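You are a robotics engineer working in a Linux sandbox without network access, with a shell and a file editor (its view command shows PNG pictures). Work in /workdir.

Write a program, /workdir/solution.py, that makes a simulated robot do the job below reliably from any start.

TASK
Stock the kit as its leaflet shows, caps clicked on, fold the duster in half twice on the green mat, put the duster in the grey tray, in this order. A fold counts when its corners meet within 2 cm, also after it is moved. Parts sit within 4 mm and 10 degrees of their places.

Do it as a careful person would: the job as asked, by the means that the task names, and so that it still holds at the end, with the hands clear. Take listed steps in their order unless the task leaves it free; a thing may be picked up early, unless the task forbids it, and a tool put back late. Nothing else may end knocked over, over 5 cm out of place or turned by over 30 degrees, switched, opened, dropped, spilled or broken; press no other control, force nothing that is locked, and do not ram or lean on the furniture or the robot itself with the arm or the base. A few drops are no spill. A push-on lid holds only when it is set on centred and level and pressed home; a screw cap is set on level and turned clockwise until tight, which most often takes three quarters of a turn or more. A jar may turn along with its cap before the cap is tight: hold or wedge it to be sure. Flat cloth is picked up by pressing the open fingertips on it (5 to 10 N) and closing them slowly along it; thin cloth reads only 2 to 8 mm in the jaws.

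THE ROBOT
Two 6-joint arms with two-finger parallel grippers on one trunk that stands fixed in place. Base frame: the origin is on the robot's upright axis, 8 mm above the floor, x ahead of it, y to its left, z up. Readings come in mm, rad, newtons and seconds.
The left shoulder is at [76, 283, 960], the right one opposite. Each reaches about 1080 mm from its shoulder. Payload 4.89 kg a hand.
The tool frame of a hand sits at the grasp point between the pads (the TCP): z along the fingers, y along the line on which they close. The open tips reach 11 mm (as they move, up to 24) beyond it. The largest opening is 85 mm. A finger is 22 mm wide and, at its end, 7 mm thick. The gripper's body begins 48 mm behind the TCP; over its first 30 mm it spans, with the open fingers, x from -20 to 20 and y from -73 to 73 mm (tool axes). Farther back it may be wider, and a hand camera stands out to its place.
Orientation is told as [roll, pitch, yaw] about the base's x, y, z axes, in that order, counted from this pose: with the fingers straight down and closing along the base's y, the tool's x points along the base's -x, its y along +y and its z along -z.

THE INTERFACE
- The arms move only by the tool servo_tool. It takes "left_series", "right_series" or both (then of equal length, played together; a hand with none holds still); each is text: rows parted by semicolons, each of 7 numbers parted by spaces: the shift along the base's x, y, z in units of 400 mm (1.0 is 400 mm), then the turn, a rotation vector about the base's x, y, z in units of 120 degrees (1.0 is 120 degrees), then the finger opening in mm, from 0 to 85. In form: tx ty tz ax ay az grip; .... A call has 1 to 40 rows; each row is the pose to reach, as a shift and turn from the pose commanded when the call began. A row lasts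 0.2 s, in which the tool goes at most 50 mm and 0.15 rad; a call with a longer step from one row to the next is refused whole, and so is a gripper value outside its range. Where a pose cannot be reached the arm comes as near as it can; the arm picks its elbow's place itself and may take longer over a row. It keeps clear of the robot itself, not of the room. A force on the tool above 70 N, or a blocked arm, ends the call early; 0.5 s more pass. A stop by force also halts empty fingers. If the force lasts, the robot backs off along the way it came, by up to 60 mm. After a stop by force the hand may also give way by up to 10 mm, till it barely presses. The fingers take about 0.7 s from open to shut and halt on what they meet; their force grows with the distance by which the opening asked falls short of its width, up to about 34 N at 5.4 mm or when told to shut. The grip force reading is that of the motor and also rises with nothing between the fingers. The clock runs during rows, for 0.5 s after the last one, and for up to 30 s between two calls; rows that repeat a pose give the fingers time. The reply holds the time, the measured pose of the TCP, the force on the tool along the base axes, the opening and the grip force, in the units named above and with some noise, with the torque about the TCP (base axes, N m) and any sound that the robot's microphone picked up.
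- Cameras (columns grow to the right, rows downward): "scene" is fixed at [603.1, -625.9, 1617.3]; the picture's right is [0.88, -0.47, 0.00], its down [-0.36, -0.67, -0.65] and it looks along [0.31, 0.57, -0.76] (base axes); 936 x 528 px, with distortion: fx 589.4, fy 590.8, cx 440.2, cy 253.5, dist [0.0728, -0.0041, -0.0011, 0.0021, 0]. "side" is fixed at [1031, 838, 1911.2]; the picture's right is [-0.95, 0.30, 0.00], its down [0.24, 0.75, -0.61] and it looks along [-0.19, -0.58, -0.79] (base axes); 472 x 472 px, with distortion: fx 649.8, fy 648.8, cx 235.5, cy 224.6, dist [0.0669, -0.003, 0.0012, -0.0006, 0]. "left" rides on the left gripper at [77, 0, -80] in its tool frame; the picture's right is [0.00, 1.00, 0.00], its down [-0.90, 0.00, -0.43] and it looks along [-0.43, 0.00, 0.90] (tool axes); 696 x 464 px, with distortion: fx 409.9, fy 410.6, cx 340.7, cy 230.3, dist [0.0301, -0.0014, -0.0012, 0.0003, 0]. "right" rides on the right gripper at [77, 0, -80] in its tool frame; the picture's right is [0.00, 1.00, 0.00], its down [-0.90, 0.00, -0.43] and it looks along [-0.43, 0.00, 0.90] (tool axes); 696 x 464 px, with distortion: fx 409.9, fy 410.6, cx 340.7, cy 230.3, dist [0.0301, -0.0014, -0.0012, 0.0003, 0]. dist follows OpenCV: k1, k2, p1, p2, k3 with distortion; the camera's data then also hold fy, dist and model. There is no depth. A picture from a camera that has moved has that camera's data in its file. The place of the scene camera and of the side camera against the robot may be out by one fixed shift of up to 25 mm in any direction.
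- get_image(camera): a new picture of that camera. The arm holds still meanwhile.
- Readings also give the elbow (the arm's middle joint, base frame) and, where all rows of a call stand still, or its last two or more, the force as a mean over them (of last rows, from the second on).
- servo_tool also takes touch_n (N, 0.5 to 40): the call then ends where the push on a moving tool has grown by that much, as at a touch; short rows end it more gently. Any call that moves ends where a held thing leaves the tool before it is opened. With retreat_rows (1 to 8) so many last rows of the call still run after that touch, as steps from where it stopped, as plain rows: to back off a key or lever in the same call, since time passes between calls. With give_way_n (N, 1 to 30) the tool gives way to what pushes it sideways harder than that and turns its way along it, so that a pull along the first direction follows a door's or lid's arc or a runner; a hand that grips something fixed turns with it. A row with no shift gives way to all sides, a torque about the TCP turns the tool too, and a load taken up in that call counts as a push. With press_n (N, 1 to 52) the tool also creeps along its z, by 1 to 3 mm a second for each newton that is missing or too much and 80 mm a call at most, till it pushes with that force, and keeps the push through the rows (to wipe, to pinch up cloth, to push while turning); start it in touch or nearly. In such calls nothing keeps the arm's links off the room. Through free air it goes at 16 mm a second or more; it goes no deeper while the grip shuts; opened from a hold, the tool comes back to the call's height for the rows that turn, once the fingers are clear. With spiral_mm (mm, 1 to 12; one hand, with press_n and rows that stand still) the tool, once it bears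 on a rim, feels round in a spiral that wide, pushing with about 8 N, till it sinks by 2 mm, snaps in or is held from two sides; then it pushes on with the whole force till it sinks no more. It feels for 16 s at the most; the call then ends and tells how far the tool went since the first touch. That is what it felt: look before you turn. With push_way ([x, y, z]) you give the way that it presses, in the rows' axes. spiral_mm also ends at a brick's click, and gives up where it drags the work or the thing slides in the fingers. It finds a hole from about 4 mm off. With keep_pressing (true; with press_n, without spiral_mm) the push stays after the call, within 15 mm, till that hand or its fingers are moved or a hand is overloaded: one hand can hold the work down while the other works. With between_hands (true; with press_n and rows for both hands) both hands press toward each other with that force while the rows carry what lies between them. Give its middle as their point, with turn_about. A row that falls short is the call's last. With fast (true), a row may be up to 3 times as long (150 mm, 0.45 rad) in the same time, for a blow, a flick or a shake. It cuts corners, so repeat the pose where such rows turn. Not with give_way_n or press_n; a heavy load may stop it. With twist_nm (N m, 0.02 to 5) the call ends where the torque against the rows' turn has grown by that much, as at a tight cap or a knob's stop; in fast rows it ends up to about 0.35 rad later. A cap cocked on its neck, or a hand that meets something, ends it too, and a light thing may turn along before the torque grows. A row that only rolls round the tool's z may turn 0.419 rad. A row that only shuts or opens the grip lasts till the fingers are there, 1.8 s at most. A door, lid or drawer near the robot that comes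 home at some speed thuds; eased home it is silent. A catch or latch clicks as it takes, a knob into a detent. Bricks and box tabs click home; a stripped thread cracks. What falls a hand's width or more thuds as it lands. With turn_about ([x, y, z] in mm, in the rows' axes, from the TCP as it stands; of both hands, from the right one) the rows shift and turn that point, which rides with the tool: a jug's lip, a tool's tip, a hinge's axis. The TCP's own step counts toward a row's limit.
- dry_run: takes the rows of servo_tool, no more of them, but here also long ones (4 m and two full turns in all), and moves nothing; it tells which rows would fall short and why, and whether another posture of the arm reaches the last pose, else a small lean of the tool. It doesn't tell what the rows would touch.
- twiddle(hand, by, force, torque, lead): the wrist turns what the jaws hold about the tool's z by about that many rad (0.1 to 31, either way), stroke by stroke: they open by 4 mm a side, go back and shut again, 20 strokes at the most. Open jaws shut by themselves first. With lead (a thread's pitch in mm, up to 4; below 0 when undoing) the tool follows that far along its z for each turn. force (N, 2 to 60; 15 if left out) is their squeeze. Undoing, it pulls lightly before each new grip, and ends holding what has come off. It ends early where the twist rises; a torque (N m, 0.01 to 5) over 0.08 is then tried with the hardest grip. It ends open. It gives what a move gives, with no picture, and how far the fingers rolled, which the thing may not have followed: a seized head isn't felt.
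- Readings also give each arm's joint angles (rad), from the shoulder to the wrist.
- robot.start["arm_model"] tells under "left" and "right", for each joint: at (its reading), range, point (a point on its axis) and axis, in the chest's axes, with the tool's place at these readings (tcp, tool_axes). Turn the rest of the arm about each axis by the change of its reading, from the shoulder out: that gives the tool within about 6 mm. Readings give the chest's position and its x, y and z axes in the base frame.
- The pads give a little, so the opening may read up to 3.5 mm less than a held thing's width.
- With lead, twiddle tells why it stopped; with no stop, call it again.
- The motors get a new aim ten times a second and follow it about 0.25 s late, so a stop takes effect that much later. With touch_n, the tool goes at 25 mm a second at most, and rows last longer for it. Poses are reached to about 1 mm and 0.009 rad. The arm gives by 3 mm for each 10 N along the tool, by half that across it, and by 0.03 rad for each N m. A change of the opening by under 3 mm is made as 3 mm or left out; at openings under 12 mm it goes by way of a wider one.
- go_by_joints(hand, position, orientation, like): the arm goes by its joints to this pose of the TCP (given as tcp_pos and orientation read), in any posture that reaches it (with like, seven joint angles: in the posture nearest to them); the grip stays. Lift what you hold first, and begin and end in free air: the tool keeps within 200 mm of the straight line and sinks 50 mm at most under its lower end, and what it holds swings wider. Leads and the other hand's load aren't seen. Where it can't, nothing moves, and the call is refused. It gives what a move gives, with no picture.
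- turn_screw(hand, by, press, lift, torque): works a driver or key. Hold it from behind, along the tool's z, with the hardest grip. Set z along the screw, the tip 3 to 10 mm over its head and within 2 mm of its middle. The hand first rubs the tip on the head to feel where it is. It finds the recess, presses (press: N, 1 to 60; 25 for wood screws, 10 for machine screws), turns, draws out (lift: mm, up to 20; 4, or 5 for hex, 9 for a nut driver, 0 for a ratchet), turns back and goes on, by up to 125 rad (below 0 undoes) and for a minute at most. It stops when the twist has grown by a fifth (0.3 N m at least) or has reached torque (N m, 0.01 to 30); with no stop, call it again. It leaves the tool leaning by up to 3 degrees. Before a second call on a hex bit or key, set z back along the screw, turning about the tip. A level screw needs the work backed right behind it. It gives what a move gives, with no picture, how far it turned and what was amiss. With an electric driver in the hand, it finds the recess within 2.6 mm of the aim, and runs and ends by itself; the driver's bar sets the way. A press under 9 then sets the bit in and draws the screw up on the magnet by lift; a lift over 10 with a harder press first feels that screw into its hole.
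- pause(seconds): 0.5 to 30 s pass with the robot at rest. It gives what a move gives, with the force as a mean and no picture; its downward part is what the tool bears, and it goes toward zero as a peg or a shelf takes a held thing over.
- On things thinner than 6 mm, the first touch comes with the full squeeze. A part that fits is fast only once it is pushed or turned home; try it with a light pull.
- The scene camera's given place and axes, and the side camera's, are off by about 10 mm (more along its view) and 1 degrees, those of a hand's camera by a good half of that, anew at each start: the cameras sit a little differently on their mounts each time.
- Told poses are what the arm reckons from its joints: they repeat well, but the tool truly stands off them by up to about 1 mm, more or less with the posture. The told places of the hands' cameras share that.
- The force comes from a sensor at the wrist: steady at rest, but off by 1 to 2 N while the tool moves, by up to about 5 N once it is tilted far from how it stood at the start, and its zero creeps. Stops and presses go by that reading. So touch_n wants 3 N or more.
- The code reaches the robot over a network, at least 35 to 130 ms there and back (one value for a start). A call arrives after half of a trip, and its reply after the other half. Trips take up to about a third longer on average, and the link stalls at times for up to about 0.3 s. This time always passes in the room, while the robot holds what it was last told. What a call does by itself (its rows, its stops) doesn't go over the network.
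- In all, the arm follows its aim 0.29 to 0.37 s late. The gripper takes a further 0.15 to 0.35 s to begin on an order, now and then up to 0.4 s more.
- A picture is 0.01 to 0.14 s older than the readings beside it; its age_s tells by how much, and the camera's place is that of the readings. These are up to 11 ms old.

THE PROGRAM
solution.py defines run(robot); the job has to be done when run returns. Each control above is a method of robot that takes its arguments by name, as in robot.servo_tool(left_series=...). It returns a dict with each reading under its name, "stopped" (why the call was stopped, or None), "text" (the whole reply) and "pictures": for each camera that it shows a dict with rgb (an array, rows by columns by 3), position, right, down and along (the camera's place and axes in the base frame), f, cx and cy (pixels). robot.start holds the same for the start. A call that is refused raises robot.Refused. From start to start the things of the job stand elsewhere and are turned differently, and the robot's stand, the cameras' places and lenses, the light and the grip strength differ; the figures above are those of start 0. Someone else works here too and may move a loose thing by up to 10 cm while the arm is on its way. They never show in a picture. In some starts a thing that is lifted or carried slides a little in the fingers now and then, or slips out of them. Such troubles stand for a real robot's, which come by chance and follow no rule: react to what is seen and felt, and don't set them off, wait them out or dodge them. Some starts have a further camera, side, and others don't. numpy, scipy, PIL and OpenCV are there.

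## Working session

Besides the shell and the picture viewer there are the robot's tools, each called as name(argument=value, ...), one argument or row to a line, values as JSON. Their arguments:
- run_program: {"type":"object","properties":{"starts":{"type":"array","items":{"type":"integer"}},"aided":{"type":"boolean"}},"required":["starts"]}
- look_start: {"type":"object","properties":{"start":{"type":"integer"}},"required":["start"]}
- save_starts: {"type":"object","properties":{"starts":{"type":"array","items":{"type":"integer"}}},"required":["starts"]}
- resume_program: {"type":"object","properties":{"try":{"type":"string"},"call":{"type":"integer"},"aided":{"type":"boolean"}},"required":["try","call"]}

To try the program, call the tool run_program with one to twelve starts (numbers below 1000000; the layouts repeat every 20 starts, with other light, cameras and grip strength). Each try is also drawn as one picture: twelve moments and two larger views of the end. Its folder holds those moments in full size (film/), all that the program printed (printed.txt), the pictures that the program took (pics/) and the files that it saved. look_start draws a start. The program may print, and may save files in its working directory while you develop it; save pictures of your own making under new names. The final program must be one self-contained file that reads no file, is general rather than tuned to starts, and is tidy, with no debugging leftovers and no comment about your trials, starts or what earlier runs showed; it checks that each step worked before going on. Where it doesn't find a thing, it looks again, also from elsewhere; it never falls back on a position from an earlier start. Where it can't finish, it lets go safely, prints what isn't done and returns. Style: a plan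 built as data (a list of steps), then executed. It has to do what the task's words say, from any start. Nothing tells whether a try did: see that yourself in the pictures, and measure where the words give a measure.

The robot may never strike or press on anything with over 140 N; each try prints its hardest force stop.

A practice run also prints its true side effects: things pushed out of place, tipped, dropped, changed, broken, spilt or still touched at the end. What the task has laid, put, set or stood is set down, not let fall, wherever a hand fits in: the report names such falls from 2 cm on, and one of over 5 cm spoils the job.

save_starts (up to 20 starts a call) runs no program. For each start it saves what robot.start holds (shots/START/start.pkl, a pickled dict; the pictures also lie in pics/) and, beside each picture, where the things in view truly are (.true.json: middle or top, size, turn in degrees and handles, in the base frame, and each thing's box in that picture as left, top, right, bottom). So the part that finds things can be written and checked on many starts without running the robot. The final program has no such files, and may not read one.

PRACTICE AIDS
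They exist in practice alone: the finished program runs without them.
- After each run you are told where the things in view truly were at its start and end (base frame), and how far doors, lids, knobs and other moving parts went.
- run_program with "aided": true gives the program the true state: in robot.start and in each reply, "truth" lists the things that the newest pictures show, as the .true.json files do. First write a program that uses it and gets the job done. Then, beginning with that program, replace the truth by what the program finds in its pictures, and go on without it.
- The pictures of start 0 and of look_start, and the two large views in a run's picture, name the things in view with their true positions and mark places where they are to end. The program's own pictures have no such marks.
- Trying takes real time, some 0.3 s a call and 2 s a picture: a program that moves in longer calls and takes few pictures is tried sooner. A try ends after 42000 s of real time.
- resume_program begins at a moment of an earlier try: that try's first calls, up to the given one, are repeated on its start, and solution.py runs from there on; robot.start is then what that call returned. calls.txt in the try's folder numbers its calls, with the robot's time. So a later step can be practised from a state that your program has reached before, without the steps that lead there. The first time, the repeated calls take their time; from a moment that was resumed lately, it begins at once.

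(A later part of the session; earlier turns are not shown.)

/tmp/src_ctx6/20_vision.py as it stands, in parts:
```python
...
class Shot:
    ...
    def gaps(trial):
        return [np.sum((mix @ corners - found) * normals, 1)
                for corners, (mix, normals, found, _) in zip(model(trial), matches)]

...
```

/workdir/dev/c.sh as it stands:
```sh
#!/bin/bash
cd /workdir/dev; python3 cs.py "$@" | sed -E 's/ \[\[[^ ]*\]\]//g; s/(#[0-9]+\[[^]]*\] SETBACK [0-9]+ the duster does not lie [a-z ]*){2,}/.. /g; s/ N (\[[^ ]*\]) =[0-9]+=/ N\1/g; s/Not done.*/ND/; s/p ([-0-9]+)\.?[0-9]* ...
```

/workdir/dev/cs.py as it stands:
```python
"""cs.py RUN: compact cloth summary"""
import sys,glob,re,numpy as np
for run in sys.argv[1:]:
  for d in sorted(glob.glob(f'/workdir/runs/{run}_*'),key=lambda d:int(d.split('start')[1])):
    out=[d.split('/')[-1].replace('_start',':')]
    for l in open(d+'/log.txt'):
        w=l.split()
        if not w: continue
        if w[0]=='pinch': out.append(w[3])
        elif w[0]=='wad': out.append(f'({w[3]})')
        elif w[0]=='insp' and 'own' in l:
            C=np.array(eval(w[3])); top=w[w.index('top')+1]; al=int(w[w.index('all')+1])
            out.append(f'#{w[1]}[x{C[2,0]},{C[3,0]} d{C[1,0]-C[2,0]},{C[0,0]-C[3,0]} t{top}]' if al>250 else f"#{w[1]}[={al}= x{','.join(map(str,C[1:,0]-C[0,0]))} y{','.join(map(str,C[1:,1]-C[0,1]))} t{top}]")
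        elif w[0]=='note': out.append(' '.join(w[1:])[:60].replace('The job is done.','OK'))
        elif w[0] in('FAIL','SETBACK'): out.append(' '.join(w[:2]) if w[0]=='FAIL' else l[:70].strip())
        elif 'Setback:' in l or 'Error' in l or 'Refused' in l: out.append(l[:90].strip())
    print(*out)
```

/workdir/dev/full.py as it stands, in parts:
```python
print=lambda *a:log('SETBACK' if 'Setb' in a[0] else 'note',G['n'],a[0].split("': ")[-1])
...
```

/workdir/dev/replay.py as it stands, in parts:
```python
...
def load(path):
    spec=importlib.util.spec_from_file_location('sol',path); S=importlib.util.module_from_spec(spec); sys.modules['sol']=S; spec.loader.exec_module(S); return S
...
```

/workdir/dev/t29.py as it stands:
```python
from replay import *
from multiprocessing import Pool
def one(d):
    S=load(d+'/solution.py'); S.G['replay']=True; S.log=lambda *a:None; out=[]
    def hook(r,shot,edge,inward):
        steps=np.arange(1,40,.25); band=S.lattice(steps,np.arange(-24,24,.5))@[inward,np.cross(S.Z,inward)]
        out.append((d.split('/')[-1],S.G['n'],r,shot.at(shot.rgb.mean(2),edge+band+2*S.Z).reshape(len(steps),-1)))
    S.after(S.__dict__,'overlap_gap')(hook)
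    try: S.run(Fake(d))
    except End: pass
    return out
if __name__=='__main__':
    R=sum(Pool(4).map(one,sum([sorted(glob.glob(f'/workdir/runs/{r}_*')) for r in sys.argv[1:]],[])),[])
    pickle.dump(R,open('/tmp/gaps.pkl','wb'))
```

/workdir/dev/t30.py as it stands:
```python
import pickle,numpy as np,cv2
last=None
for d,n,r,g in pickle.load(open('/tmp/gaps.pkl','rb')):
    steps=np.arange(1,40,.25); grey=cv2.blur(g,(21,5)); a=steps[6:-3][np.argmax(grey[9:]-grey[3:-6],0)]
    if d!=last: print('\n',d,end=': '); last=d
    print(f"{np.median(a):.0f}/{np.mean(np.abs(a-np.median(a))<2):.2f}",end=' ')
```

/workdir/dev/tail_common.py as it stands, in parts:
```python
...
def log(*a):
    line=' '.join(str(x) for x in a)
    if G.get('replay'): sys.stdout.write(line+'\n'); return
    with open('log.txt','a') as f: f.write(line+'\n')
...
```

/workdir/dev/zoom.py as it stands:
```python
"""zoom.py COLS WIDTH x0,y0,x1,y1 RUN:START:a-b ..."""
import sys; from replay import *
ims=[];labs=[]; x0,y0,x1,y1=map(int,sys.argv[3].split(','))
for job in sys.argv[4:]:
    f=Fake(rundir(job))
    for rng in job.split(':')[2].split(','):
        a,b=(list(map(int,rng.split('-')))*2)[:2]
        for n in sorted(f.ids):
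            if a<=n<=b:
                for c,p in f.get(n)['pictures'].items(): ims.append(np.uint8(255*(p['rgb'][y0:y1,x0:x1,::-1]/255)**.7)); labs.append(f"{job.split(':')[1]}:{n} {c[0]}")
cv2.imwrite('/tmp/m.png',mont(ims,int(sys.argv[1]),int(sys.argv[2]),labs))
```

run_program(
  starts=[40,41,42,43,44,45,46,47,48,49,50,55],
  aided=true,
)

```text
start 40: the program ran to its end; ended at 274 s after 136 calls; force stops 0; side effects: none; picture: runs/050_start40/film.png
truly, at the start (base frame, mm): contact cleaner bottle middle [766.0, 436.0, 775.0], turned -110.0 degrees; screen cleaner bottle middle [599.0, 446.0, 775.0], turned 166.0 degrees; swab tube middle [533.0, 359.0, 775.0], turned -170.0 degrees; soft brush middle [786.0, 356.0, 793.0], turned -92.0 degrees; brass brush middle [846.0, 354.0, 793.0], turned -92.0 degrees; contact pen middle [906.0, 352.0, 790.0], turned -92.0 degrees; bottle cap middle [528.0, 241.0, 744.0], turned 13.0 degrees; bottle cap middle [571.0, 516.0, 744.0], turned 161.0 degrees; bottle cap middle [637.0, 372.0, 744.0], turned 155.0 degrees; pen cap middle [583.0, 360.0, 744.0], turned -120.0 degrees; duster middle [753.0, -199.0, 737.0], its own corners [[556.0, -75.0, 737.0], [620.0, -396.0, 736.0], [946.0, -318.0, 736.0], [885.0, -23.0, 736.0]], 97% lying open; green mat top [753.0, -199.0, 735.0], turned -89.0 degrees; grey tray top [680.0, 159.0, 739.0], turned -89.0 degrees; small microphone middle [582.0, 572.0, 750.0], turned -92.0 degrees; small microphone middle [693.0, 575.0, 750.0], turned -87.0 degrees; spare battery pack middle [564.0, 692.0, 778.0], turned -89.0 degrees
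truly, at the end (base frame, mm): contact cleaner bottle middle [766.0, 436.0, 775.0], turned -110.0 degrees; screen cleaner bottle middle [599.0, 446.0, 775.0], turned 166.0 degrees; swab tube middle [533.0, 359.0, 775.0], turned -170.0 degrees; soft brush middle [786.0, 356.0, 793.0], turned -92.0 degrees; brass brush middle [846.0, 354.0, 793.0], turned -92.0 degrees; contact pen middle [906.0, 352.0, 790.0], turned -92.0 degrees; bottle cap middle [528.0, 241.0, 744.0], turned 13.0 degrees; bottle cap middle [571.0, 516.0, 744.0], turned 161.0 degrees; bottle cap middle [637.0, 372.0, 744.0], turned 155.0 degrees; pen cap middle [583.0, 360.0, 744.0], turned -120.0 degrees; duster middle [666.0, 149.0, 742.0], its own corners [[589.0, 69.0, 740.0], [576.0, 91.0, 744.0], [587.0, 68.0, 743.0], [590.0, 69.0, 741.0]], 26% lying open; green mat top [753.0, -199.0, 735.0], turned -89.0 degrees; grey tray top [680.0, 159.0, 739.0], turned -89.0 degrees; spare battery pack middle [564.0, 692.0, 778.0], turned -89.0 degrees; small microphone middle [582.0, 572.0, 750.0], turned -92.0 degrees; spare battery pack middle [616.0, 693.0, 778.0], turned -89.0 degrees

start 41: the program ran to its end; ended at 300 s after 152 calls; force stops 0; side effects: none; picture: runs/050_start41/film.png
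truly, at the start (base frame, mm): contact cleaner bottle middle [485.0, 470.0, 776.0], turned 19.0 degrees; screen cleaner bottle middle [426.0, 365.0, 776.0], turned 105.0 degrees; swab tube middle [719.0, 436.0, 776.0], turned 166.0 degrees; soft brush middle [657.0, 338.0, 794.0], turned -74.0 degrees; brass brush middle [715.0, 355.0, 794.0], turned -74.0 degrees; contact pen middle [773.0, 372.0, 791.0], turned -74.0 degrees; bottle cap middle [758.0, 480.0, 745.0], turned -77.0 degrees; bottle cap middle [663.0, 447.0, 745.0], turned 92.0 degrees; bottle cap middle [477.0, 319.0, 745.0], turned 87.0 degrees; pen cap middle [581.0, 407.0, 745.0], turned 158.0 degrees; duster middle [745.0, -162.0, 738.0], its own corners [[536.0, -59.0, 738.0], [633.0, -371.0, 737.0], [950.0, -260.0, 737.0], [858.0, 28.0, 737.0]], 96% lying open; green mat top [731.0, -179.0, 736.0], turned -83.0 degrees; grey tray top [621.0, 170.0, 740.0], turned -83.0 degrees; small microphone middle [590.0, 585.0, 751.0], turned -81.0 degrees; small microphone middle [479.0, 570.0, 751.0], turned -86.0 degrees; small microphone middle [701.0, 599.0, 751.0], turned -79.0 degrees
truly, at the end (base frame, mm): contact cleaner bottle middle [485.0, 470.0, 776.0], turned 19.0 degrees; screen cleaner bottle middle [426.0, 365.0, 776.0], turned 105.0 degrees; swab tube middle [719.0, 436.0, 776.0], turned 166.0 degrees; soft brush middle [657.0, 338.0, 794.0], turned -74.0 degrees; brass brush middle [715.0, 355.0, 794.0], turned -74.0 degrees; contact pen middle [773.0, 372.0, 791.0], turned -74.0 degrees; bottle cap middle [758.0, 480.0, 745.0], turned -77.0 degrees; bottle cap middle [663.0, 447.0, 745.0], turned 92.0 degrees; bottle cap middle [477.0, 319.0, 745.0], turned 87.0 degrees; pen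 cap middle [581.0, 407.0, 745.0], turned 158.0 degrees; duster middle [610.0, 166.0, 746.0], its own corners [[550.0, 71.0, 741.0], [531.0, 91.0, 744.0], [559.0, 62.0, 741.0], [533.0, 91.0, 741.0]], 25% lying open; green mat top [731.0, -179.0, 736.0], turned -83.0 degrees; grey tray top [621.0, 170.0, 740.0], turned -83.0 degrees; small microphone middle [479.0, 570.0, 751.0], turned -86.0 degrees; spare battery pack middle [448.0, 687.0, 779.0], turned -83.0 degrees; spare battery pack middle [500.0, 694.0, 779.0], turned -83.0 degrees

start 42: the program ran to its end; ended at 259 s after 127 calls; force stops 0; side effects: none; picture: runs/050_start42/film.png
truly, at the start (base frame, mm): contact cleaner bottle middle [813.0, 485.0, 785.0], turned -166.0 degrees; screen cleaner bottle middle [927.0, 416.0, 785.0], turned 39.0 degrees; swab tube middle [887.0, 474.0, 785.0], turned 114.0 degrees; soft brush middle [786.0, 331.0, 803.0], turned -92.0 degrees; brass brush middle [846.0, 329.0, 803.0], turned -92.0 degrees; contact pen middle [906.0, 327.0, 800.0], turned -92.0 degrees; bottle cap middle [672.0, 409.0, 754.0], turned -81.0 degrees; bottle cap middle [752.0, 422.0, 754.0], turned -167.0 degrees; bottle cap middle [617.0, 511.0, 754.0], turned 50.0 degrees; pen cap middle [598.0, 316.0, 754.0], turned -172.0 degrees; duster middle [728.0, -177.0, 747.0], its own corners [[548.0, -30.0, 747.0], [573.0, -356.0, 746.0], [906.0, -318.0, 746.0], [881.0, -18.0, 746.0]], 96% lying open; green mat top [728.0, -202.0, 745.0], turned -94.0 degrees; grey tray top [687.0, 162.0, 749.0], turned -94.0 degrees; small microphone middle [624.0, 582.0, 760.0], turned -97.0 degrees; small microphone middle [736.0, 574.0, 760.0], turned -92.0 degrees; brush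 holder middle [846.0, 329.0, 759.0], turned -92.0 degrees
truly, at the end (base frame, mm): contact cleaner bottle middle [813.0, 485.0, 785.0], turned -166.0 degrees; screen cleaner bottle middle [927.0, 416.0, 785.0], turned 39.0 degrees; swab tube middle [887.0, 474.0, 785.0], turned 114.0 degrees; soft brush middle [786.0, 331.0, 803.0], turned -92.0 degrees; brass brush middle [846.0, 329.0, 803.0], turned -92.0 degrees; contact pen middle [906.0, 327.0, 800.0], turned -92.0 degrees; bottle cap middle [672.0, 409.0, 754.0], turned -81.0 degrees; bottle cap middle [752.0, 422.0, 754.0], turned -167.0 degrees; bottle cap middle [617.0, 511.0, 754.0], turned 50.0 degrees; pen cap middle [598.0, 316.0, 754.0], turned -172.0 degrees; duster middle [680.0, 155.0, 752.0], its own corners [[600.0, 81.0, 750.0], [597.0, 82.0, 754.0], [601.0, 74.0, 753.0], [604.0, 76.0, 751.0]], 26% lying open; green mat top [728.0, -202.0, 745.0], turned -94.0 degrees; grey tray top [687.0, 162.0, 749.0], turned -94.0 degrees; small microphone middle [624.0, 582.0, 760.0], turned -97.0 degrees; spare battery pack middle [616.0, 702.0, 788.0], turned -94.0 degrees; spare battery pack middle [668.0, 699.0, 788.0], turned -94.0 degrees

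start 43: the program ran to its end; ended at 343 s after 162 calls; force stops 0; side effects: none; picture: runs/050_start43/film.png
truly, at the start (base frame, mm): contact cleaner bottle middle [672.0, 282.0, 769.0], turned -55.0 degrees; screen cleaner bottle middle [850.0, 323.0, 769.0], turned 22.0 degrees; swab tube middle [835.0, 204.0, 769.0], turned -166.0 degrees; soft brush middle [767.0, 159.0, 787.0], turned -101.0 degrees; brass brush middle [826.0, 148.0, 787.0], turned -101.0 degrees; contact pen middle [885.0, 136.0, 784.0], turned -101.0 degrees; bottle cap middle [530.0, 245.0, 738.0], turned -75.0 degrees; bottle cap middle [705.0, 203.0, 738.0], turned -37.0 degrees; bottle cap middle [719.0, 327.0, 738.0], turned 9.0 degrees; pen cap middle [578.0, 196.0, 738.0], turned 5.0 degrees; duster middle [636.0, -323.0, 731.0], its own corners [[477.0, -153.0, 731.0], [457.0, -480.0, 730.0], [793.0, -487.0, 730.0], [808.0, -186.0, 730.0]], 96% lying open; green mat top [628.0, -344.0, 729.0], turned -102.0 degrees; grey tray top [636.0, 22.0, 733.0], turned -102.0 degrees; small microphone middle [632.0, 447.0, 744.0], turned -105.0 degrees; small microphone middle [741.0, 424.0, 744.0], turned -100.0 degrees; tall battery pack middle [793.0, 536.0, 791.0], turned -102.0 degrees
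truly, at the end (base frame, mm): contact cleaner bottle middle [672.0, 282.0, 769.0], turned -55.0 degrees; screen cleaner bottle middle [850.0, 323.0, 769.0], turned 22.0 degrees; swab tube middle [835.0, 204.0, 769.0], turned -166.0 degrees; soft brush middle [767.0, 159.0, 787.0], turned -101.0 degrees; brass brush middle [826.0, 148.0, 787.0], turned -101.0 degrees; contact pen middle [885.0, 136.0, 784.0], turned -101.0 degrees; bottle cap middle [530.0, 245.0, 738.0], turned -75.0 degrees; bottle cap middle [705.0, 203.0, 738.0], turned -37.0 degrees; bottle cap middle [719.0, 327.0, 738.0], turned 9.0 degrees; pen cap middle [578.0, 196.0, 738.0], turned 5.0 degrees; duster middle [637.0, 14.0, 741.0], its own corners [[570.0, -82.0, 741.0], [543.0, -35.0, 736.0], [564.0, -70.0, 738.0], [575.0, -74.0, 739.0]], 25% lying open; green mat top [628.0, -344.0, 729.0], turned -102.0 degrees; grey tray top [636.0, 22.0, 733.0], turned -102.0 degrees; spare battery pack middle [641.0, 567.0, 772.0], turned -102.0 degrees; spare battery pack middle [692.0, 557.0, 772.0], turned -102.0 degrees; small microphone middle [632.0, 447.0, 744.0], turned -105.0 degrees

start 44: the program ran to its end; ended at 263 s after 127 calls; force stops 0; side effects: none; picture: runs/050_start44/film.png
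truly, at the start (base frame, mm): contact cleaner bottle middle [626.0, 589.0, 785.0], turned -76.0 degrees; screen cleaner bottle middle [403.0, 317.0, 785.0], turned 67.0 degrees; swab tube middle [437.0, 425.0, 785.0], turned -132.0 degrees; soft brush middle [539.0, 464.0, 803.0], turned -72.0 degrees; brass brush middle [596.0, 483.0, 803.0], turned -72.0 degrees; contact pen middle [653.0, 502.0, 800.0], turned -72.0 degrees; bottle cap middle [523.0, 596.0, 754.0], turned 77.0 degrees; bottle cap middle [838.0, 622.0, 754.0], turned 82.0 degrees; bottle cap middle [386.0, 500.0, 754.0], turned 22.0 degrees; pen cap middle [485.0, 540.0, 754.0], turned -31.0 degrees; duster middle [730.0, -69.0, 747.0], its own corners [[509.0, 4.0, 747.0], [649.0, -292.0, 746.0], [946.0, -138.0, 746.0], [816.0, 134.0, 746.0]], 96% lying open; green mat top [727.0, -81.0, 745.0], turned -77.0 degrees; grey tray top [582.0, 255.0, 749.0], turned -77.0 degrees; brush holder middle [596.0, 483.0, 759.0], turned -72.0 degrees; small microphone middle [400.0, 638.0, 760.0], turned -80.0 degrees; small microphone middle [509.0, 664.0, 760.0], turned -75.0 degrees
truly, at the end (base frame, mm): contact cleaner bottle middle [626.0, 589.0, 785.0], turned -76.0 degrees; screen cleaner bottle middle [403.0, 317.0, 785.0], turned 67.0 degrees; swab tube middle [437.0, 425.0, 785.0], turned -132.0 degrees; soft brush middle [539.0, 464.0, 803.0], turned -72.0 degrees; brass brush middle [596.0, 483.0, 803.0], turned -72.0 degrees; contact pen middle [653.0, 502.0, 800.0], turned -72.0 degrees; bottle cap middle [523.0, 596.0, 754.0], turned 77.0 degrees; bottle cap middle [838.0, 622.0, 754.0], turned 82.0 degrees; bottle cap middle [386.0, 500.0, 754.0], turned 22.0 degrees; pen cap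 middle [485.0, 540.0, 754.0], turned -31.0 degrees; duster middle [577.0, 248.0, 752.0], its own corners [[523.0, 153.0, 750.0], [522.0, 151.0, 755.0], [527.0, 146.0, 753.0], [527.0, 151.0, 751.0]], 26% lying open; green mat top [727.0, -81.0, 745.0], turned -77.0 degrees; grey tray top [582.0, 255.0, 749.0], turned -77.0 degrees; small microphone middle [400.0, 638.0, 760.0], turned -80.0 degrees; small microphone middle [509.0, 664.0, 760.0], turned -75.0 degrees; brush holder middle [596.0, 483.0, 759.0], turned -72.0 degrees

start 45: the program ran to its end; ended at 258 s after 127 calls; force stops 0; side effects: none; picture: runs/050_start45/film.png
truly, at the start (base frame, mm): contact cleaner bottle middle [393.0, 719.0, 772.0], turned 56.0 degrees; screen cleaner bottle middle [656.0, 662.0, 772.0], turned -172.0 degrees; swab tube middle [569.0, 651.0, 772.0], turned 145.0 degrees; soft brush middle [552.0, 573.0, 790.0], turned -75.0 degrees; brass brush middle [610.0, 588.0, 790.0], turned -75.0 degrees; contact pen middle [668.0, 604.0, 787.0], turned -75.0 degrees; bottle cap middle [373.0, 446.0, 741.0], turned 172.0 degrees; bottle cap middle [611.0, 733.0, 741.0], turned 28.0 degrees; bottle cap middle [478.0, 615.0, 741.0], turned -98.0 degrees; pen cap middle [445.0, 561.0, 741.0], turned 56.0 degrees; duster middle [699.0, 55.0, 734.0], its own corners [[478.0, 130.0, 734.0], [616.0, -167.0, 733.0], [915.0, -14.0, 733.0], [786.0, 258.0, 733.0]], 97% lying open; green mat top [690.0, 63.0, 732.0], turned -76.0 degrees; grey tray top [542.0, 397.0, 736.0], turned -76.0 degrees; brush holder middle [610.0, 588.0, 746.0], turned -75.0 degrees; small microphone middle [357.0, 779.0, 747.0], turned -79.0 degrees; cleaning kit middle [574.0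, 405.0, 752.0], turned -76.0 degrees
truly, at the end (base frame, mm): contact cleaner bottle middle [393.0, 719.0, 772.0], turned 56.0 degrees; screen cleaner bottle middle [656.0, 662.0, 772.0], turned -172.0 degrees; swab tube middle [569.0, 651.0, 772.0], turned 145.0 degrees; soft brush middle [552.0, 573.0, 790.0], turned -75.0 degrees; brass brush middle [610.0, 588.0, 790.0], turned -75.0 degrees; contact pen middle [668.0, 604.0, 787.0], turned -75.0 degrees; bottle cap middle [373.0, 446.0, 741.0], turned 172.0 degrees; bottle cap middle [611.0, 733.0, 741.0], turned 28.0 degrees; bottle cap middle [478.0, 615.0, 741.0], turned -98.0 degrees; pen cap middle [445.0, 561.0, 741.0], turned 56.0 degrees; duster middle [542.0, 389.0, 739.0], its own corners [[487.0, 296.0, 737.0], [486.0, 293.0, 742.0], [493.0, 287.0, 740.0], [496.0, 288.0, 738.0]], 26% lying open; green mat top [690.0, 63.0, 732.0], turned -76.0 degrees; grey tray top [542.0, 397.0, 736.0], turned -76.0 degrees; brush holder middle [610.0, 588.0, 746.0], turned -75.0 degrees; cleaning kit middle [574.0, 405.0, 752.0], turned -76.0 degrees; small microphone middle [357.0, 779.0, 747.0], turned -79.0 degrees

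start 46: the program ran to its end; ended at 309 s after 151 calls; force stops 0; side effects: none; picture: runs/050_start46/film.png
truly, at the start (base frame, mm): contact cleaner bottle middle [641.0, 326.0, 766.0], turned -43.0 degrees; screen cleaner bottle middle [755.0, 289.0, 766.0], turned -76.0 degrees; swab tube middle [749.0, 376.0, 766.0], turned -179.0 degrees; soft brush middle [843.0, 299.0, 784.0], turned -73.0 degrees; brass brush middle [901.0, 317.0, 784.0], turned -73.0 degrees; contact pen middle [958.0, 334.0, 781.0], turned -73.0 degrees; bottle cap middle [829.0, 400.0, 735.0], turned 137.0 degrees; bottle cap middle [662.0, 379.0, 735.0], turned -166.0 degrees; bottle cap middle [656.0, 260.0, 735.0], turned -113.0 degrees; pen cap middle [926.0, 440.0, 735.0], turned -152.0 degrees; duster middle [834.0, -237.0, 728.0], its own corners [[635.0, -114.0, 728.0], [703.0, -435.0, 727.0], [1028.0, -353.0, 727.0], [964.0, -59.0, 727.0]], 96% lying open; green mat top [831.0, -250.0, 726.0], turned -87.0 degrees; grey tray top [747.0, 106.0, 730.0], turned -87.0 degrees; small microphone middle [636.0, 516.0, 740.0], turned -90.0 degrees; spare battery pack middle [614.0, 635.0, 769.0], turned -87.0 degrees; spare battery pack middle [666.0, 638.0, 769.0], turned -87.0 degrees
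truly, at the end (base frame, mm): contact cleaner bottle middle [641.0, 326.0, 766.0], turned -43.0 degrees; screen cleaner bottle middle [755.0, 289.0, 766.0], turned -76.0 degrees; swab tube middle [749.0, 376.0, 766.0], turned -179.0 degrees; soft brush middle [843.0, 299.0, 784.0], turned -73.0 degrees; brass brush middle [901.0, 317.0, 784.0], turned -73.0 degrees; contact pen middle [958.0, 334.0, 781.0], turned -73.0 degrees; bottle cap middle [829.0, 400.0, 735.0], turned 137.0 degrees; bottle cap middle [662.0, 379.0, 735.0], turned -166.0 degrees; bottle cap middle [656.0, 260.0, 735.0], turned -113.0 degrees; pen cap middle [926.0, 440.0, 735.0], turned -152.0 degrees; duster middle [742.0, 95.0, 733.0], its own corners [[660.0, 16.0, 730.0], [672.0, 13.0, 735.0], [695.0, -10.0, 730.0], [660.0, 18.0, 732.0]], 28% lying open; green mat top [831.0, -250.0, 726.0], turned -87.0 degrees; grey tray top [747.0, 106.0, 730.0], turned -87.0 degrees; spare battery pack middle [614.0, 635.0, 769.0], turned -87.0 degrees; small microphone middle [636.0, 516.0, 740.0], turned -90.0 degrees; spare battery pack middle [666.0, 638.0, 769.0], turned -87.0 degrees

start 47: the program ran to its end; ended at 269 s after 130 calls; force stops 0; side effects: none; picture: runs/050_start47/film.png
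truly, at the start (base frame, mm): contact cleaner bottle middle [684.0, 343.0, 771.0], turned -180.0 degrees; screen cleaner bottle middle [878.0, 428.0, 771.0], turned -48.0 degrees; swab tube middle [793.0, 368.0, 771.0], turned 138.0 degrees; soft brush middle [706.0, 282.0, 789.0], turned -99.0 degrees; brass brush middle [765.0, 272.0, 789.0], turned -99.0 degrees; contact pen middle [824.0, 263.0, 786.0], turned -99.0 degrees; bottle cap middle [630.0, 353.0, 740.0], turned 55.0 degrees; bottle cap middle [723.0, 391.0, 740.0], turned -125.0 degrees; bottle cap middle [550.0, 418.0, 740.0], turned -56.0 degrees; pen cap middle [858.0, 322.0, 740.0], turned -59.0 degrees; duster middle [606.0, -241.0, 734.0], its own corners [[437.0, -81.0, 733.0], [438.0, -408.0, 733.0], [773.0, -395.0, 733.0], [770.0, -93.0, 733.0]], 97% lying open; green mat top [604.0, -227.0, 732.0], turned -99.0 degrees; grey tray top [598.0, 138.0, 735.0], turned -99.0 degrees; small microphone middle [577.0, 563.0, 746.0], turned -102.0 degrees; cleaning kit middle [630.0, 133.0, 751.0], turned -99.0 degrees; small microphone middle [687.0, 545.0, 746.0], turned -97.0 degrees
truly, at the end (base frame, mm): contact cleaner bottle middle [684.0, 343.0, 771.0], turned -180.0 degrees; screen cleaner bottle middle [878.0, 428.0, 771.0], turned -48.0 degrees; swab tube middle [793.0, 368.0, 771.0], turned 138.0 degrees; soft brush middle [706.0, 282.0, 789.0], turned -99.0 degrees; brass brush middle [765.0, 272.0, 789.0], turned -99.0 degrees; contact pen middle [824.0, 263.0, 786.0], turned -99.0 degrees; bottle cap middle [630.0, 353.0, 740.0], turned 55.0 degrees; bottle cap middle [723.0, 391.0, 740.0], turned -125.0 degrees; bottle cap middle [550.0, 418.0, 740.0], turned -56.0 degrees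; pen cap middle [858.0, 322.0, 740.0], turned -59.0 degrees; duster middle [584.0, 131.0, 739.0], its own corners [[495.0, 72.0, 736.0], [485.0, 81.0, 741.0], [487.0, 68.0, 740.0], [495.0, 68.0, 738.0]], 26% lying open; green mat top [604.0, -227.0, 732.0], turned -99.0 degrees; grey tray top [598.0, 138.0, 735.0], turned -99.0 degrees; small microphone middle [577.0, 563.0, 746.0], turned -102.0 degrees; spare battery pack middle [581.0, 683.0, 774.0], turned -99.0 degrees; spare battery pack middle [633.0, 675.0, 774.0], turned -99.0 degrees

start 48: the program ran to its end; ended at 305 s after 149 calls; force stops 0; side effects: none; picture: runs/050_start48/film.png
truly, at the start (base frame, mm): contact cleaner bottle middle [588.0, 429.0, 777.0], turned 37.0 degrees; screen cleaner bottle middle [489.0, 293.0, 777.0], turned -172.0 degrees; swab tube middle [487.0, 402.0, 777.0], turned -144.0 degrees; soft brush middle [670.0, 255.0, 795.0], turned -74.0 degrees; brass brush middle [727.0, 272.0, 795.0], turned -74.0 degrees; contact pen middle [785.0, 289.0, 792.0], turned -74.0 degrees; bottle cap middle [782.0, 366.0, 746.0], turned -128.0 degrees; bottle cap middle [608.0, 345.0, 746.0], turned 3.0 degrees; bottle cap middle [609.0, 251.0, 746.0], turned -161.0 degrees; pen cap middle [553.0, 362.0, 746.0], turned 36.0 degrees; duster middle [641.0, -256.0, 739.0], its own corners [[444.0, -130.0, 739.0], [507.0, -452.0, 738.0], [833.0, -375.0, 738.0], [774.0, -80.0, 738.0]], 97% lying open; green mat top [641.0, -282.0, 737.0], turned -89.0 degrees; grey tray top [568.0, 77.0, 741.0], turned -89.0 degrees; small microphone middle [469.0, 490.0, 752.0], turned -92.0 degrees; small microphone middle [581.0, 493.0, 752.0], turned -87.0 degrees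; small microphone middle [693.0, 495.0, 752.0], turned -85.0 degrees
truly, at the end (base frame, mm): contact cleaner bottle middle [588.0, 429.0, 777.0], turned 37.0 degrees; screen cleaner bottle middle [489.0, 293.0, 777.0], turned -172.0 degrees; swab tube middle [487.0, 402.0, 777.0], turned -144.0 degrees; soft brush middle [670.0, 255.0, 795.0], turned -74.0 degrees; brass brush middle [727.0, 272.0, 795.0], turned -74.0 degrees; contact pen middle [785.0, 289.0, 792.0], turned -74.0 degrees; bottle cap middle [782.0, 366.0, 746.0], turned -128.0 degrees; bottle cap middle [608.0, 345.0, 746.0], turned 3.0 degrees; bottle cap middle [609.0, 251.0, 746.0], turned -161.0 degrees; pen cap middle [553.0, 362.0, 746.0], turned 36.0 degrees; duster middle [571.0, 69.0, 744.0], its own corners [[503.0, -23.0, 742.0], [514.0, -24.0, 747.0], [525.0, -30.0, 745.0], [513.0, -30.0, 743.0]], 27% lying open; green mat top [641.0, -282.0, 737.0], turned -89.0 degrees; grey tray top [568.0, 77.0, 741.0], turned -89.0 degrees; spare battery pack middle [451.0, 609.0, 780.0], turned -89.0 degrees; spare battery pack middle [503.0, 611.0, 780.0], turned -89.0 degrees; spare battery pack middle [555.0, 612.0, 780.0], turned -89.0 degrees

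start 49: the program ran to its end; ended at 251 s after 127 calls; force stops 0; side effects: none; picture: runs/050_start49/film.png
truly, at the start (base frame, mm): contact cleaner bottle middle [551.0, 515.0, 781.0], turned -86.0 degrees; screen cleaner bottle middle [501.0, 499.0, 781.0], turned 10.0 degrees; swab tube middle [519.0, 392.0, 781.0], turned -78.0 degrees; soft brush middle [656.0, 417.0, 799.0], turned -82.0 degrees; brass brush middle [716.0, 425.0, 799.0], turned -82.0 degrees; contact pen middle [775.0, 434.0, 796.0], turned -82.0 degrees; bottle cap middle [563.0, 398.0, 750.0], turned 105.0 degrees; bottle cap middle [408.0, 427.0, 750.0], turned -106.0 degrees; bottle cap middle [701.0, 535.0, 750.0], turned 58.0 degrees; pen cap middle [391.0, 488.0, 750.0], turned 22.0 degrees; duster middle [684.0, -113.0, 744.0], its own corners [[473.0, -15.0, 743.0], [578.0, -325.0, 743.0], [891.0, -205.0, 743.0], [792.0, 80.0, 743.0]], 96% lying open; green mat top [690.0, -104.0, 742.0], turned -83.0 degrees; grey tray top [583.0, 246.0, 745.0], turned -83.0 degrees; small microphone middle [445.0, 648.0, 756.0], turned -86.0 degrees; small microphone middle [556.0, 661.0, 756.0], turned -81.0 degrees; brush holder middle [716.0, 425.0, 755.0], turned -82.0 degrees
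truly, at the end (base frame, mm): contact cleaner bottle middle [551.0, 515.0, 781.0], turned -86.0 degrees; screen cleaner bottle middle [501.0, 499.0, 781.0], turned 10.0 degrees; swab tube middle [519.0, 392.0, 781.0], turned -78.0 degrees; soft brush middle [656.0, 417.0, 799.0], turned -82.0 degrees; brass brush middle [716.0, 425.0, 799.0], turned -82.0 degrees; contact pen middle [775.0, 434.0, 796.0], turned -82.0 degrees; bottle cap middle [563.0, 398.0, 750.0], turned 105.0 degrees; bottle cap middle [408.0, 427.0, 750.0], turned -106.0 degrees; bottle cap middle [701.0, 535.0, 750.0], turned 58.0 degrees; pen cap middle [391.0, 488.0, 750.0], turned 22.0 degrees; duster middle [575.0, 236.0, 749.0], its own corners [[512.0, 144.0, 746.0], [500.0, 162.0, 752.0], [505.0, 144.0, 749.0], [515.0, 146.0, 748.0]], 27% lying open; green mat top [690.0, -104.0, 742.0], turned -83.0 degrees; grey tray top [583.0, 246.0, 745.0], turned -83.0 degrees; small microphone middle [445.0, 648.0, 756.0], turned -86.0 degrees; small microphone middle [556.0, 661.0, 756.0], turned -81.0 degrees; spare battery pack middle [416.0, 765.0, 784.0], turned -83.0 degrees

start 50: the program ran to its end; ended at 268 s after 127 calls; force stops 0; side effects: none; picture: runs/050_start50/film.png
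truly, at the start (base frame, mm): contact cleaner bottle middle [713.0, 219.0, 777.0], turned 66.0 degrees; screen cleaner bottle middle [917.0, 216.0, 777.0], turned -80.0 degrees; swab tube middle [872.0, 149.0, 777.0], turned -129.0 degrees; soft brush middle [765.0, 110.0, 795.0], turned -106.0 degrees; brass brush middle [823.0, 93.0, 795.0], turned -106.0 degrees; contact pen middle [880.0, 76.0, 792.0], turned -106.0 degrees; bottle cap middle [650.0, 214.0, 746.0], turned 172.0 degrees; bottle cap middle [638.0, 115.0, 746.0], turned -44.0 degrees; bottle cap middle [586.0, 118.0, 746.0], turned -67.0 degrees; pen cap middle [565.0, -3.0, 746.0], turned 73.0 degrees; duster middle [700.0, -451.0, 739.0], its own corners [[545.0, -277.0, 739.0], [518.0, -603.0, 738.0], [853.0, -618.0, 738.0], [876.0, -317.0, 738.0]], 96% lying open; green mat top [695.0, -442.0, 737.0], turned -102.0 degrees; grey tray top [708.0, -77.0, 741.0], turned -102.0 degrees; small microphone middle [708.0, 348.0, 751.0], turned -105.0 degrees; small microphone middle [818.0, 324.0, 751.0], turned -100.0 degrees; brush holder middle [823.0, 93.0, 751.0], turned -106.0 degrees
truly, at the end (base frame, mm): contact cleaner bottle middle [713.0, 219.0, 777.0], turned 66.0 degrees; screen cleaner bottle middle [917.0, 216.0, 777.0], turned -80.0 degrees; swab tube middle [872.0, 149.0, 777.0], turned -129.0 degrees; soft brush middle [765.0, 110.0, 795.0], turned -106.0 degrees; brass brush middle [823.0, 93.0, 795.0], turned -106.0 degrees; contact pen middle [880.0, 76.0, 792.0], turned -106.0 degrees; bottle cap middle [650.0, 214.0, 746.0], turned 172.0 degrees; bottle cap middle [638.0, 115.0, 746.0], turned -44.0 degrees; bottle cap middle [586.0, 118.0, 746.0], turned -67.0 degrees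; pen cap middle [565.0, -3.0, 746.0], turned 73.0 degrees; duster middle [701.0, -85.0, 744.0], its own corners [[612.0, -149.0, 742.0], [608.0, -148.0, 747.0], [611.0, -152.0, 744.0], [613.0, -151.0, 743.0]], 26% lying open; green mat top [695.0, -442.0, 737.0], turned -102.0 degrees; grey tray top [708.0, -77.0, 741.0], turned -102.0 degrees; spare battery pack middle [719.0, 468.0, 780.0], turned -102.0 degrees; spare battery pack middle [769.0, 457.0, 780.0], turned -102.0 degrees; small microphone middle [708.0, 348.0, 751.0], turned -105.0 degrees

start 55: the program ran to its end; ended at 303 s after 161 calls; force stops 0; side effects: none; picture: runs/050_start55/film.png
truly, at the start (base frame, mm): contact cleaner bottle middle [490.0, 381.0, 777.0], turned -4.0 degrees; screen cleaner bottle middle [425.0, 295.0, 777.0], turned -52.0 degrees; swab tube middle [569.0, 342.0, 777.0], turned 67.0 degrees; soft brush middle [637.0, 391.0, 795.0], turned -89.0 degrees; brass brush middle [697.0, 393.0, 795.0], turned -89.0 degrees; contact pen middle [757.0, 394.0, 792.0], turned -89.0 degrees; bottle cap middle [474.0, 474.0, 746.0], turned 113.0 degrees; bottle cap middle [541.0, 519.0, 746.0], turned 151.0 degrees; bottle cap middle [615.0, 524.0, 746.0], turned -122.0 degrees; pen cap middle [829.0, 468.0, 746.0], turned -83.0 degrees; duster middle [737.0, -159.0, 739.0], its own corners [[529.0, -56.0, 739.0], [625.0, -369.0, 738.0], [942.0, -257.0, 738.0], [850.0, 30.0, 738.0]], 96% lying open; green mat top [726.0, -176.0, 737.0], turned -82.0 degrees; grey tray top [610.0, 171.0, 741.0], turned -82.0 degrees; small microphone middle [573.0, 585.0, 752.0], turned -80.0 degrees; tall battery pack middle [584.0, 708.0, 799.0], turned -82.0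 degrees; tall battery pack middle [636.0, 715.0, 799.0], turned -82.0 degrees
truly, at the end (base frame, mm): contact cleaner bottle middle [490.0, 381.0, 777.0], turned -4.0 degrees; screen cleaner bottle middle [425.0, 295.0, 777.0], turned -52.0 degrees; swab tube middle [569.0, 342.0, 777.0], turned 67.0 degrees; soft brush middle [637.0, 391.0, 795.0], turned -89.0 degrees; brass brush middle [697.0, 393.0, 795.0], turned -89.0 degrees; contact pen middle [757.0, 394.0, 792.0], turned -89.0 degrees; bottle cap middle [474.0, 474.0, 746.0], turned 113.0 degrees; bottle cap middle [541.0, 519.0, 746.0], turned 151.0 degrees; bottle cap middle [615.0, 524.0, 746.0], turned -122.0 degrees; pen cap middle [829.0, 468.0, 746.0], turned -83.0 degrees; duster middle [602.0, 165.0, 745.0], its own corners [[534.0, 86.0, 742.0], [532.0, 81.0, 747.0], [537.0, 70.0, 744.0], [536.0, 74.0, 742.0]], 26% lying open; green mat top [726.0, -176.0, 737.0], turned -82.0 degrees; grey tray top [610.0, 171.0, 741.0], turned -82.0 degrees; small microphone middle [462.0, 569.0, 752.0], turned -85.0 degrees; spare battery pack middle [481.0, 693.0, 780.0], turned -82.0 degrees; spare battery pack middle [533.0, 700.0, 780.0], turned -82.0 degrees
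```

```bash
cd /workdir/dev; ./c.sh 050
```

```text
050:40 FAR_INSET=1 2.3 2.3 #54[x-193,-188 d-10,-10 t13] p-4 p14 3.5 4.9 #90[=8= x-3,2,4 y-6,-7,-5 t18] N[0,0] (6.4) (6.4) (8.7) (8.4) 8.4 5.5 #130[=26= x-12,-2,1 y22,-1,0 t24] N[-11,24] 135 OK
050:41 FAR_INSET=9 2.5 3.2 #54[x-193,-189 d-7,4 t19] p5 p11 2.2 p9 p13 2.2 (6.8) 6.8 #115[=38= x-6,9,-11 y-8,-30,3 t29] N[-20,34] 5.0 4.0 #146[=40= x-16,8,-14 y22,-10,22 t36] N[-24,33] 151 OK
050:42 FAR_INSET=17 2.7 2.7 #54[x-197,-190 d-7,-7 t11] p-4 p18 4.6 4.9 #90[=11= x-4,0,3 y-7,-11,-9 t21] N[-4,6] 3.4 4.2 #121[=10= x-3,2,5 y1,-7,-5 t23] N[0,0] 126 OK
050:43 FAR_INSET=1 2.9 2.9 #54[x-193,-193 d-8,-7 t12] p-4 p27 p-4 p3 p16 3.6 (7.3) 7.3 #111[=15= x-10,-10,5 y-4,-9,-5 t29] N[0,0] 2.1 (6.5) (7.3) (7.5) 3.1 #156[=54= x-36,-8,3 y40,10,8 t40] N[-8,46] 161 OK
050:44 FAR_INSET=9 2.9 2.9 #54[x-193,-196 d-5,-7 t13] p-4 p19 3.6 4.3 #90[=12= x-3,0,1 y-8,-11,-3 t19] N[-4,5] 4.8 4.0 #121[=9= x-1,2,3 y-1,-7,-3 t22] N[-4,8] 126 OK
050:45 FAR_INSET=17 2.8 3.2 #54[x-194,-191 d-7,-7 t11] p-4 p17 2.8 4.0 #90[=14= x-10,-7,1 y-6,-12,-12 t19] N[0,0] 4.0 4.0 #121[=12= x-2,4,7 y-3,-11,-10 t21] N[-4,10] 126 OK
050:46 FAR_INSET=1 2.4 3.1 #54[x-195,-187 d-7,3 t19] p6 p13 1.9 p12 4.3 (7.2) 7.2 #108[=40= x1,21,0 y-4,-34,-1 t21] N[-19,30] 4.0 (7.6) (7.2) 5.2 #145[=45= x12,33,0 y-4,-28,2 t22] N[-33,29] 150 OK
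050:47 FAR_INSET=9 2.8 2.8 #54[x-197,-189 d-7,-8 t11] p-4 p17 4.1 (6.9) 6.9 #90[=12= x-7,-6,-1 y-5,-10,-7 t29] N[0,0] (6.4) 4.8 3.6 #124[=17= x-11,-7,1 y7,-5,-4 t25] N[-5,14] 129 OK
050:48 FAR_INSET=17 3.2 2.8 #54[x-193,-191 d-6,7 t19] p7 p10 p11 3.6 6.0 #103[=13= x-3,6,2 y-3,-11,-9 t21] N[-10,10] 3.6 (8.4) (8.4) (8.4) (8.0) 8.0 #143[=23= x11,22,10 y-1,-7,-7 t24] N[-21,12] 148 OK
050:49 FAR_INSET=1 2.8 2.8 #54[x-197,-190 d-7,-8 t10] p-4 p18 2.4 (7.2) 7.2 #90[=17= x4,-12,1 y-2,4,4 t23] N[0,0] 4.0 4.4 #121[=22= x-10,-7,3 y19,1,2 t23] N[0,0] 126 OK
050:50 FAR_INSET=9 2.8 2.8 #54[x-197,-192 d-7,-9 t11] p-4 p18 4.4 3.2 #90[=9= x-6,-2,0 y-6,-9,-5 t21] N[-4,3] 4.0 4.0 #121[=7= x-5,-1,1 y0,-3,-1 t24] N[-3,4] 126 OK
050:55 FAR_INSET=17 2.9 2.9 #54[x-195,-188 d-7,-8 t11] p-4 p6 p-4 p31 p20 3.5 p21 3.3 4.0 #124[=16= x-8,-5,-4 y-9,-15,-8 t31] N[-4,7] 4.4 4.4 #155[=16= x-3,1,0 y-5,-16,-12 t25] N[-3,13] 160 OK
```

```bash
cd /workdir/dev; python3 t29.py 050; python3 t30.py; rm -f /tmp/m.png; python3 zoom.py 5 360 170,50,530,290 050:43:56-87 050:55:56-102 050:41:56-80
```

```text
 050_start40: 28/0.18 14/1.00 
 050_start41: 6/0.79 12/0.72 9/1.00 13/1.00 
 050_start42: 24/0.20 19/1.00 
 050_start43: 24/0.26 27/0.75 23/0.25 4/1.00 16/0.62 
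 050_start44: 24/0.22 20/1.00 
 050_start45: 23/0.21 17/0.85 
 050_start46: 6/0.83 13/0.82 12/0.90 
 050_start47: 28/0.23 17/1.00 
 050_start48: 7/0.79 10/0.83 12/0.70 
 050_start49: 27/0.31 18/0.89 
 050_start50: 22/0.23 18/1.00 
 050_start55: 24/0.15 6/0.66 10/0.36 32/0.50 20/0.58 21/0.65 
```

View /tmp/m.png

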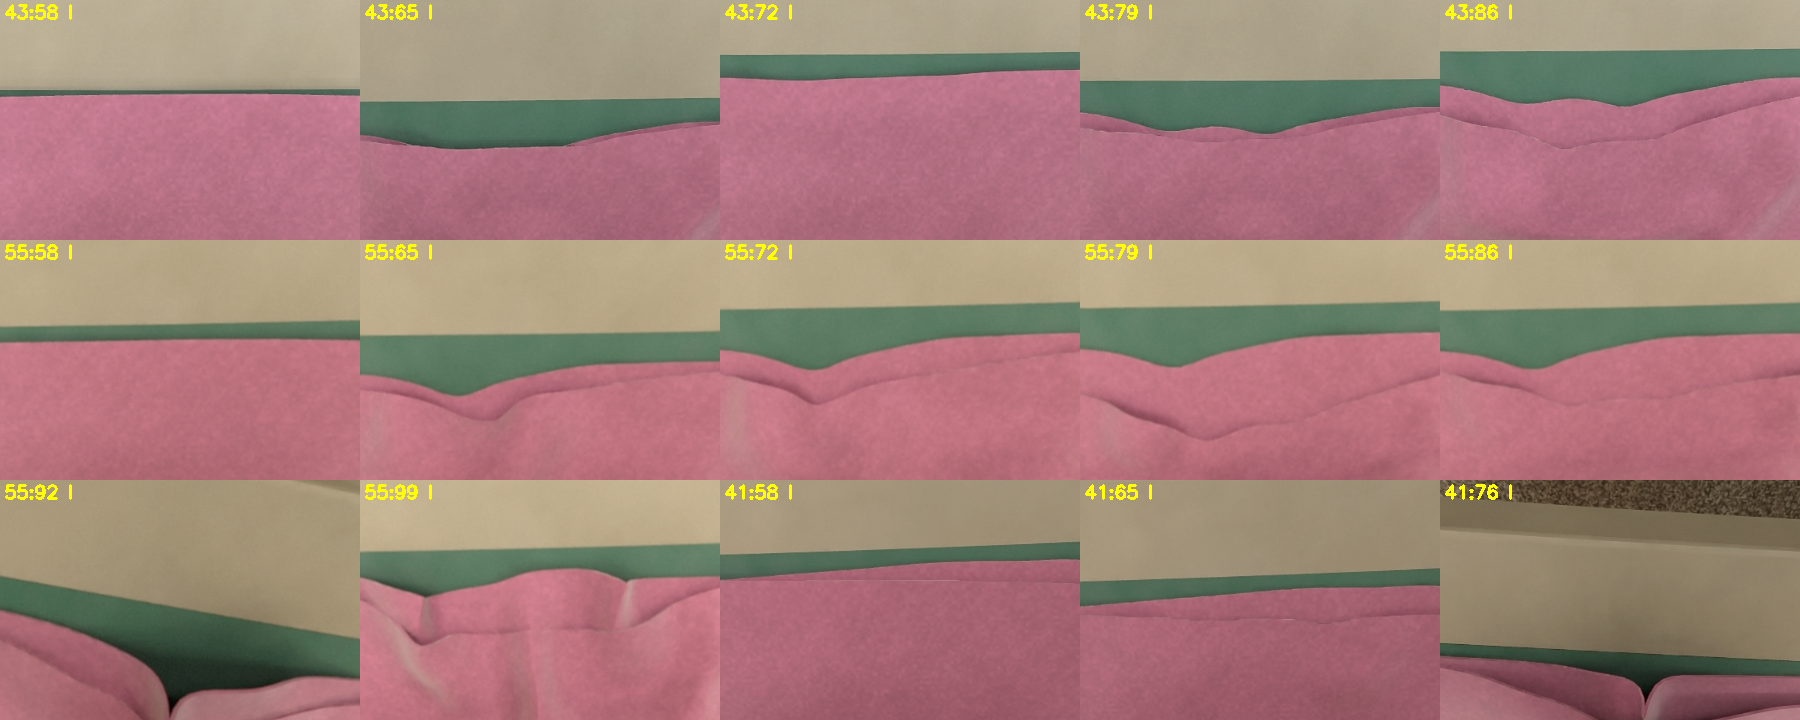

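```bash
cd /workdir/dev; python3 t29.py 047 048 050; cat > t30.py <<'E'
import pickle,numpy as np,cv2
last=None
for d,n,r,g in pickle.load(open('/tmp/gaps.pkl','rb')):
    steps=np.arange(1,40,.25); grey=cv2.blur(np.log(g),(21,5)); rise=grey[9:]-grey[3:-6]; rise-=cv2.blur(rise,(1,31)); a=steps[6:-3][np.argmax(rise,0)]
    if d!=last: print('\n',d[1:3]+d[9:],end=': '); last=d
    print(f"{np.median(a):.0f}/{np.mean(np.abs(a-np.median(a))<2):.1f}/{np.median(rise.max(0))/np.median(np.abs(rise)):.1f}",end=' ')
E
python3 t30.py
```

```text
 47103: 13/1.0/7.5 
 47104: 11/0.8/5.4 
 47106: 12/1.0/8.3 
 47107: 11/0.9/5.8 
 47108: 12/0.8/9.2 
 47109: 12/0.8/5.6 
 47111: 25/1.0/14.0 15/0.7/34.4 12/0.6/23.1 12/0.6/21.6 12/0.5/15.3 12/0.7/22.0 
 47112: 8/0.8/6.2 10/0.8/9.0 9/1.0/11.8 
 47114: 9/1.0/8.9 12/0.9/7.5 
 47116: 11/0.9/6.4 
 47119: 12/0.8/6.9 
 4718: 26/0.9/12.0 10/1.0/8.2 12/0.1/7.0 
 48103: 23/0.1/3.6 21/0.0/3.7 23/0.2/3.5 
 48110: 23/0.1/3.6 18/0.1/3.2 22/0.1/3.6 2/0.9/7.1 7/0.8/16.7 15/0.4/7.0 
 48111: 23/0.2/3.8 23/0.2/3.8 23/0.2/3.3 24/0.2/3.6 23/0.2/3.3 13/0.1/3.9 20/0.2/3.3 
 48112: 5/0.8/9.6 11/0.8/10.5 7/0.8/11.1 8/0.4/10.8 
 48113: 23/0.2/3.6 24/0.2/3.7 23/0.3/3.4 23/0.2/3.8 23/0.2/3.5 
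 48115: 24/0.2/3.5 28/0.2/3.6 29/0.1/3.4 24/0.2/3.4 
 48119: 23/0.2/3.5 23/0.2/3.5 23/0.2/3.7 23/0.3/3.4 23/0.2/3.5 
 4818: 6/0.8/8.5 9/0.7/7.7 6/0.5/7.1 9/0.5/8.0 
 5040: 23/0.1/3.4 14/1.0/9.3 
 5041: 6/0.8/12.0 12/0.7/10.3 9/1.0/14.9 13/1.0/16.0 
 5042: 20/0.0/3.7 19/1.0/9.7 
 5043: 23/0.4/3.6 27/0.3/3.1 23/0.4/3.7 4/1.0/7.9 16/0.6/12.8 
 5044: 23/0.3/3.0 20/1.0/9.6 
 5045: 23/0.2/3.5 17/0.8/9.9 
 5046: 6/0.8/10.7 13/0.8/9.1 12/0.9/16.8 
 5047: 24/0.2/3.6 17/1.0/9.9 
 5048: 7/0.8/8.3 10/0.8/10.9 11/0.7/8.7 
 5049: 24/0.2/3.7 18/0.9/9.1 
 5050: 23/0.2/3.7 18/1.0/8.4 
 5055: 24/0.2/3.6 6/0.6/18.6 10/0.3/11.1 32/0.5/9.8 20/0.6/7.9 21/0.6/12.2 
```

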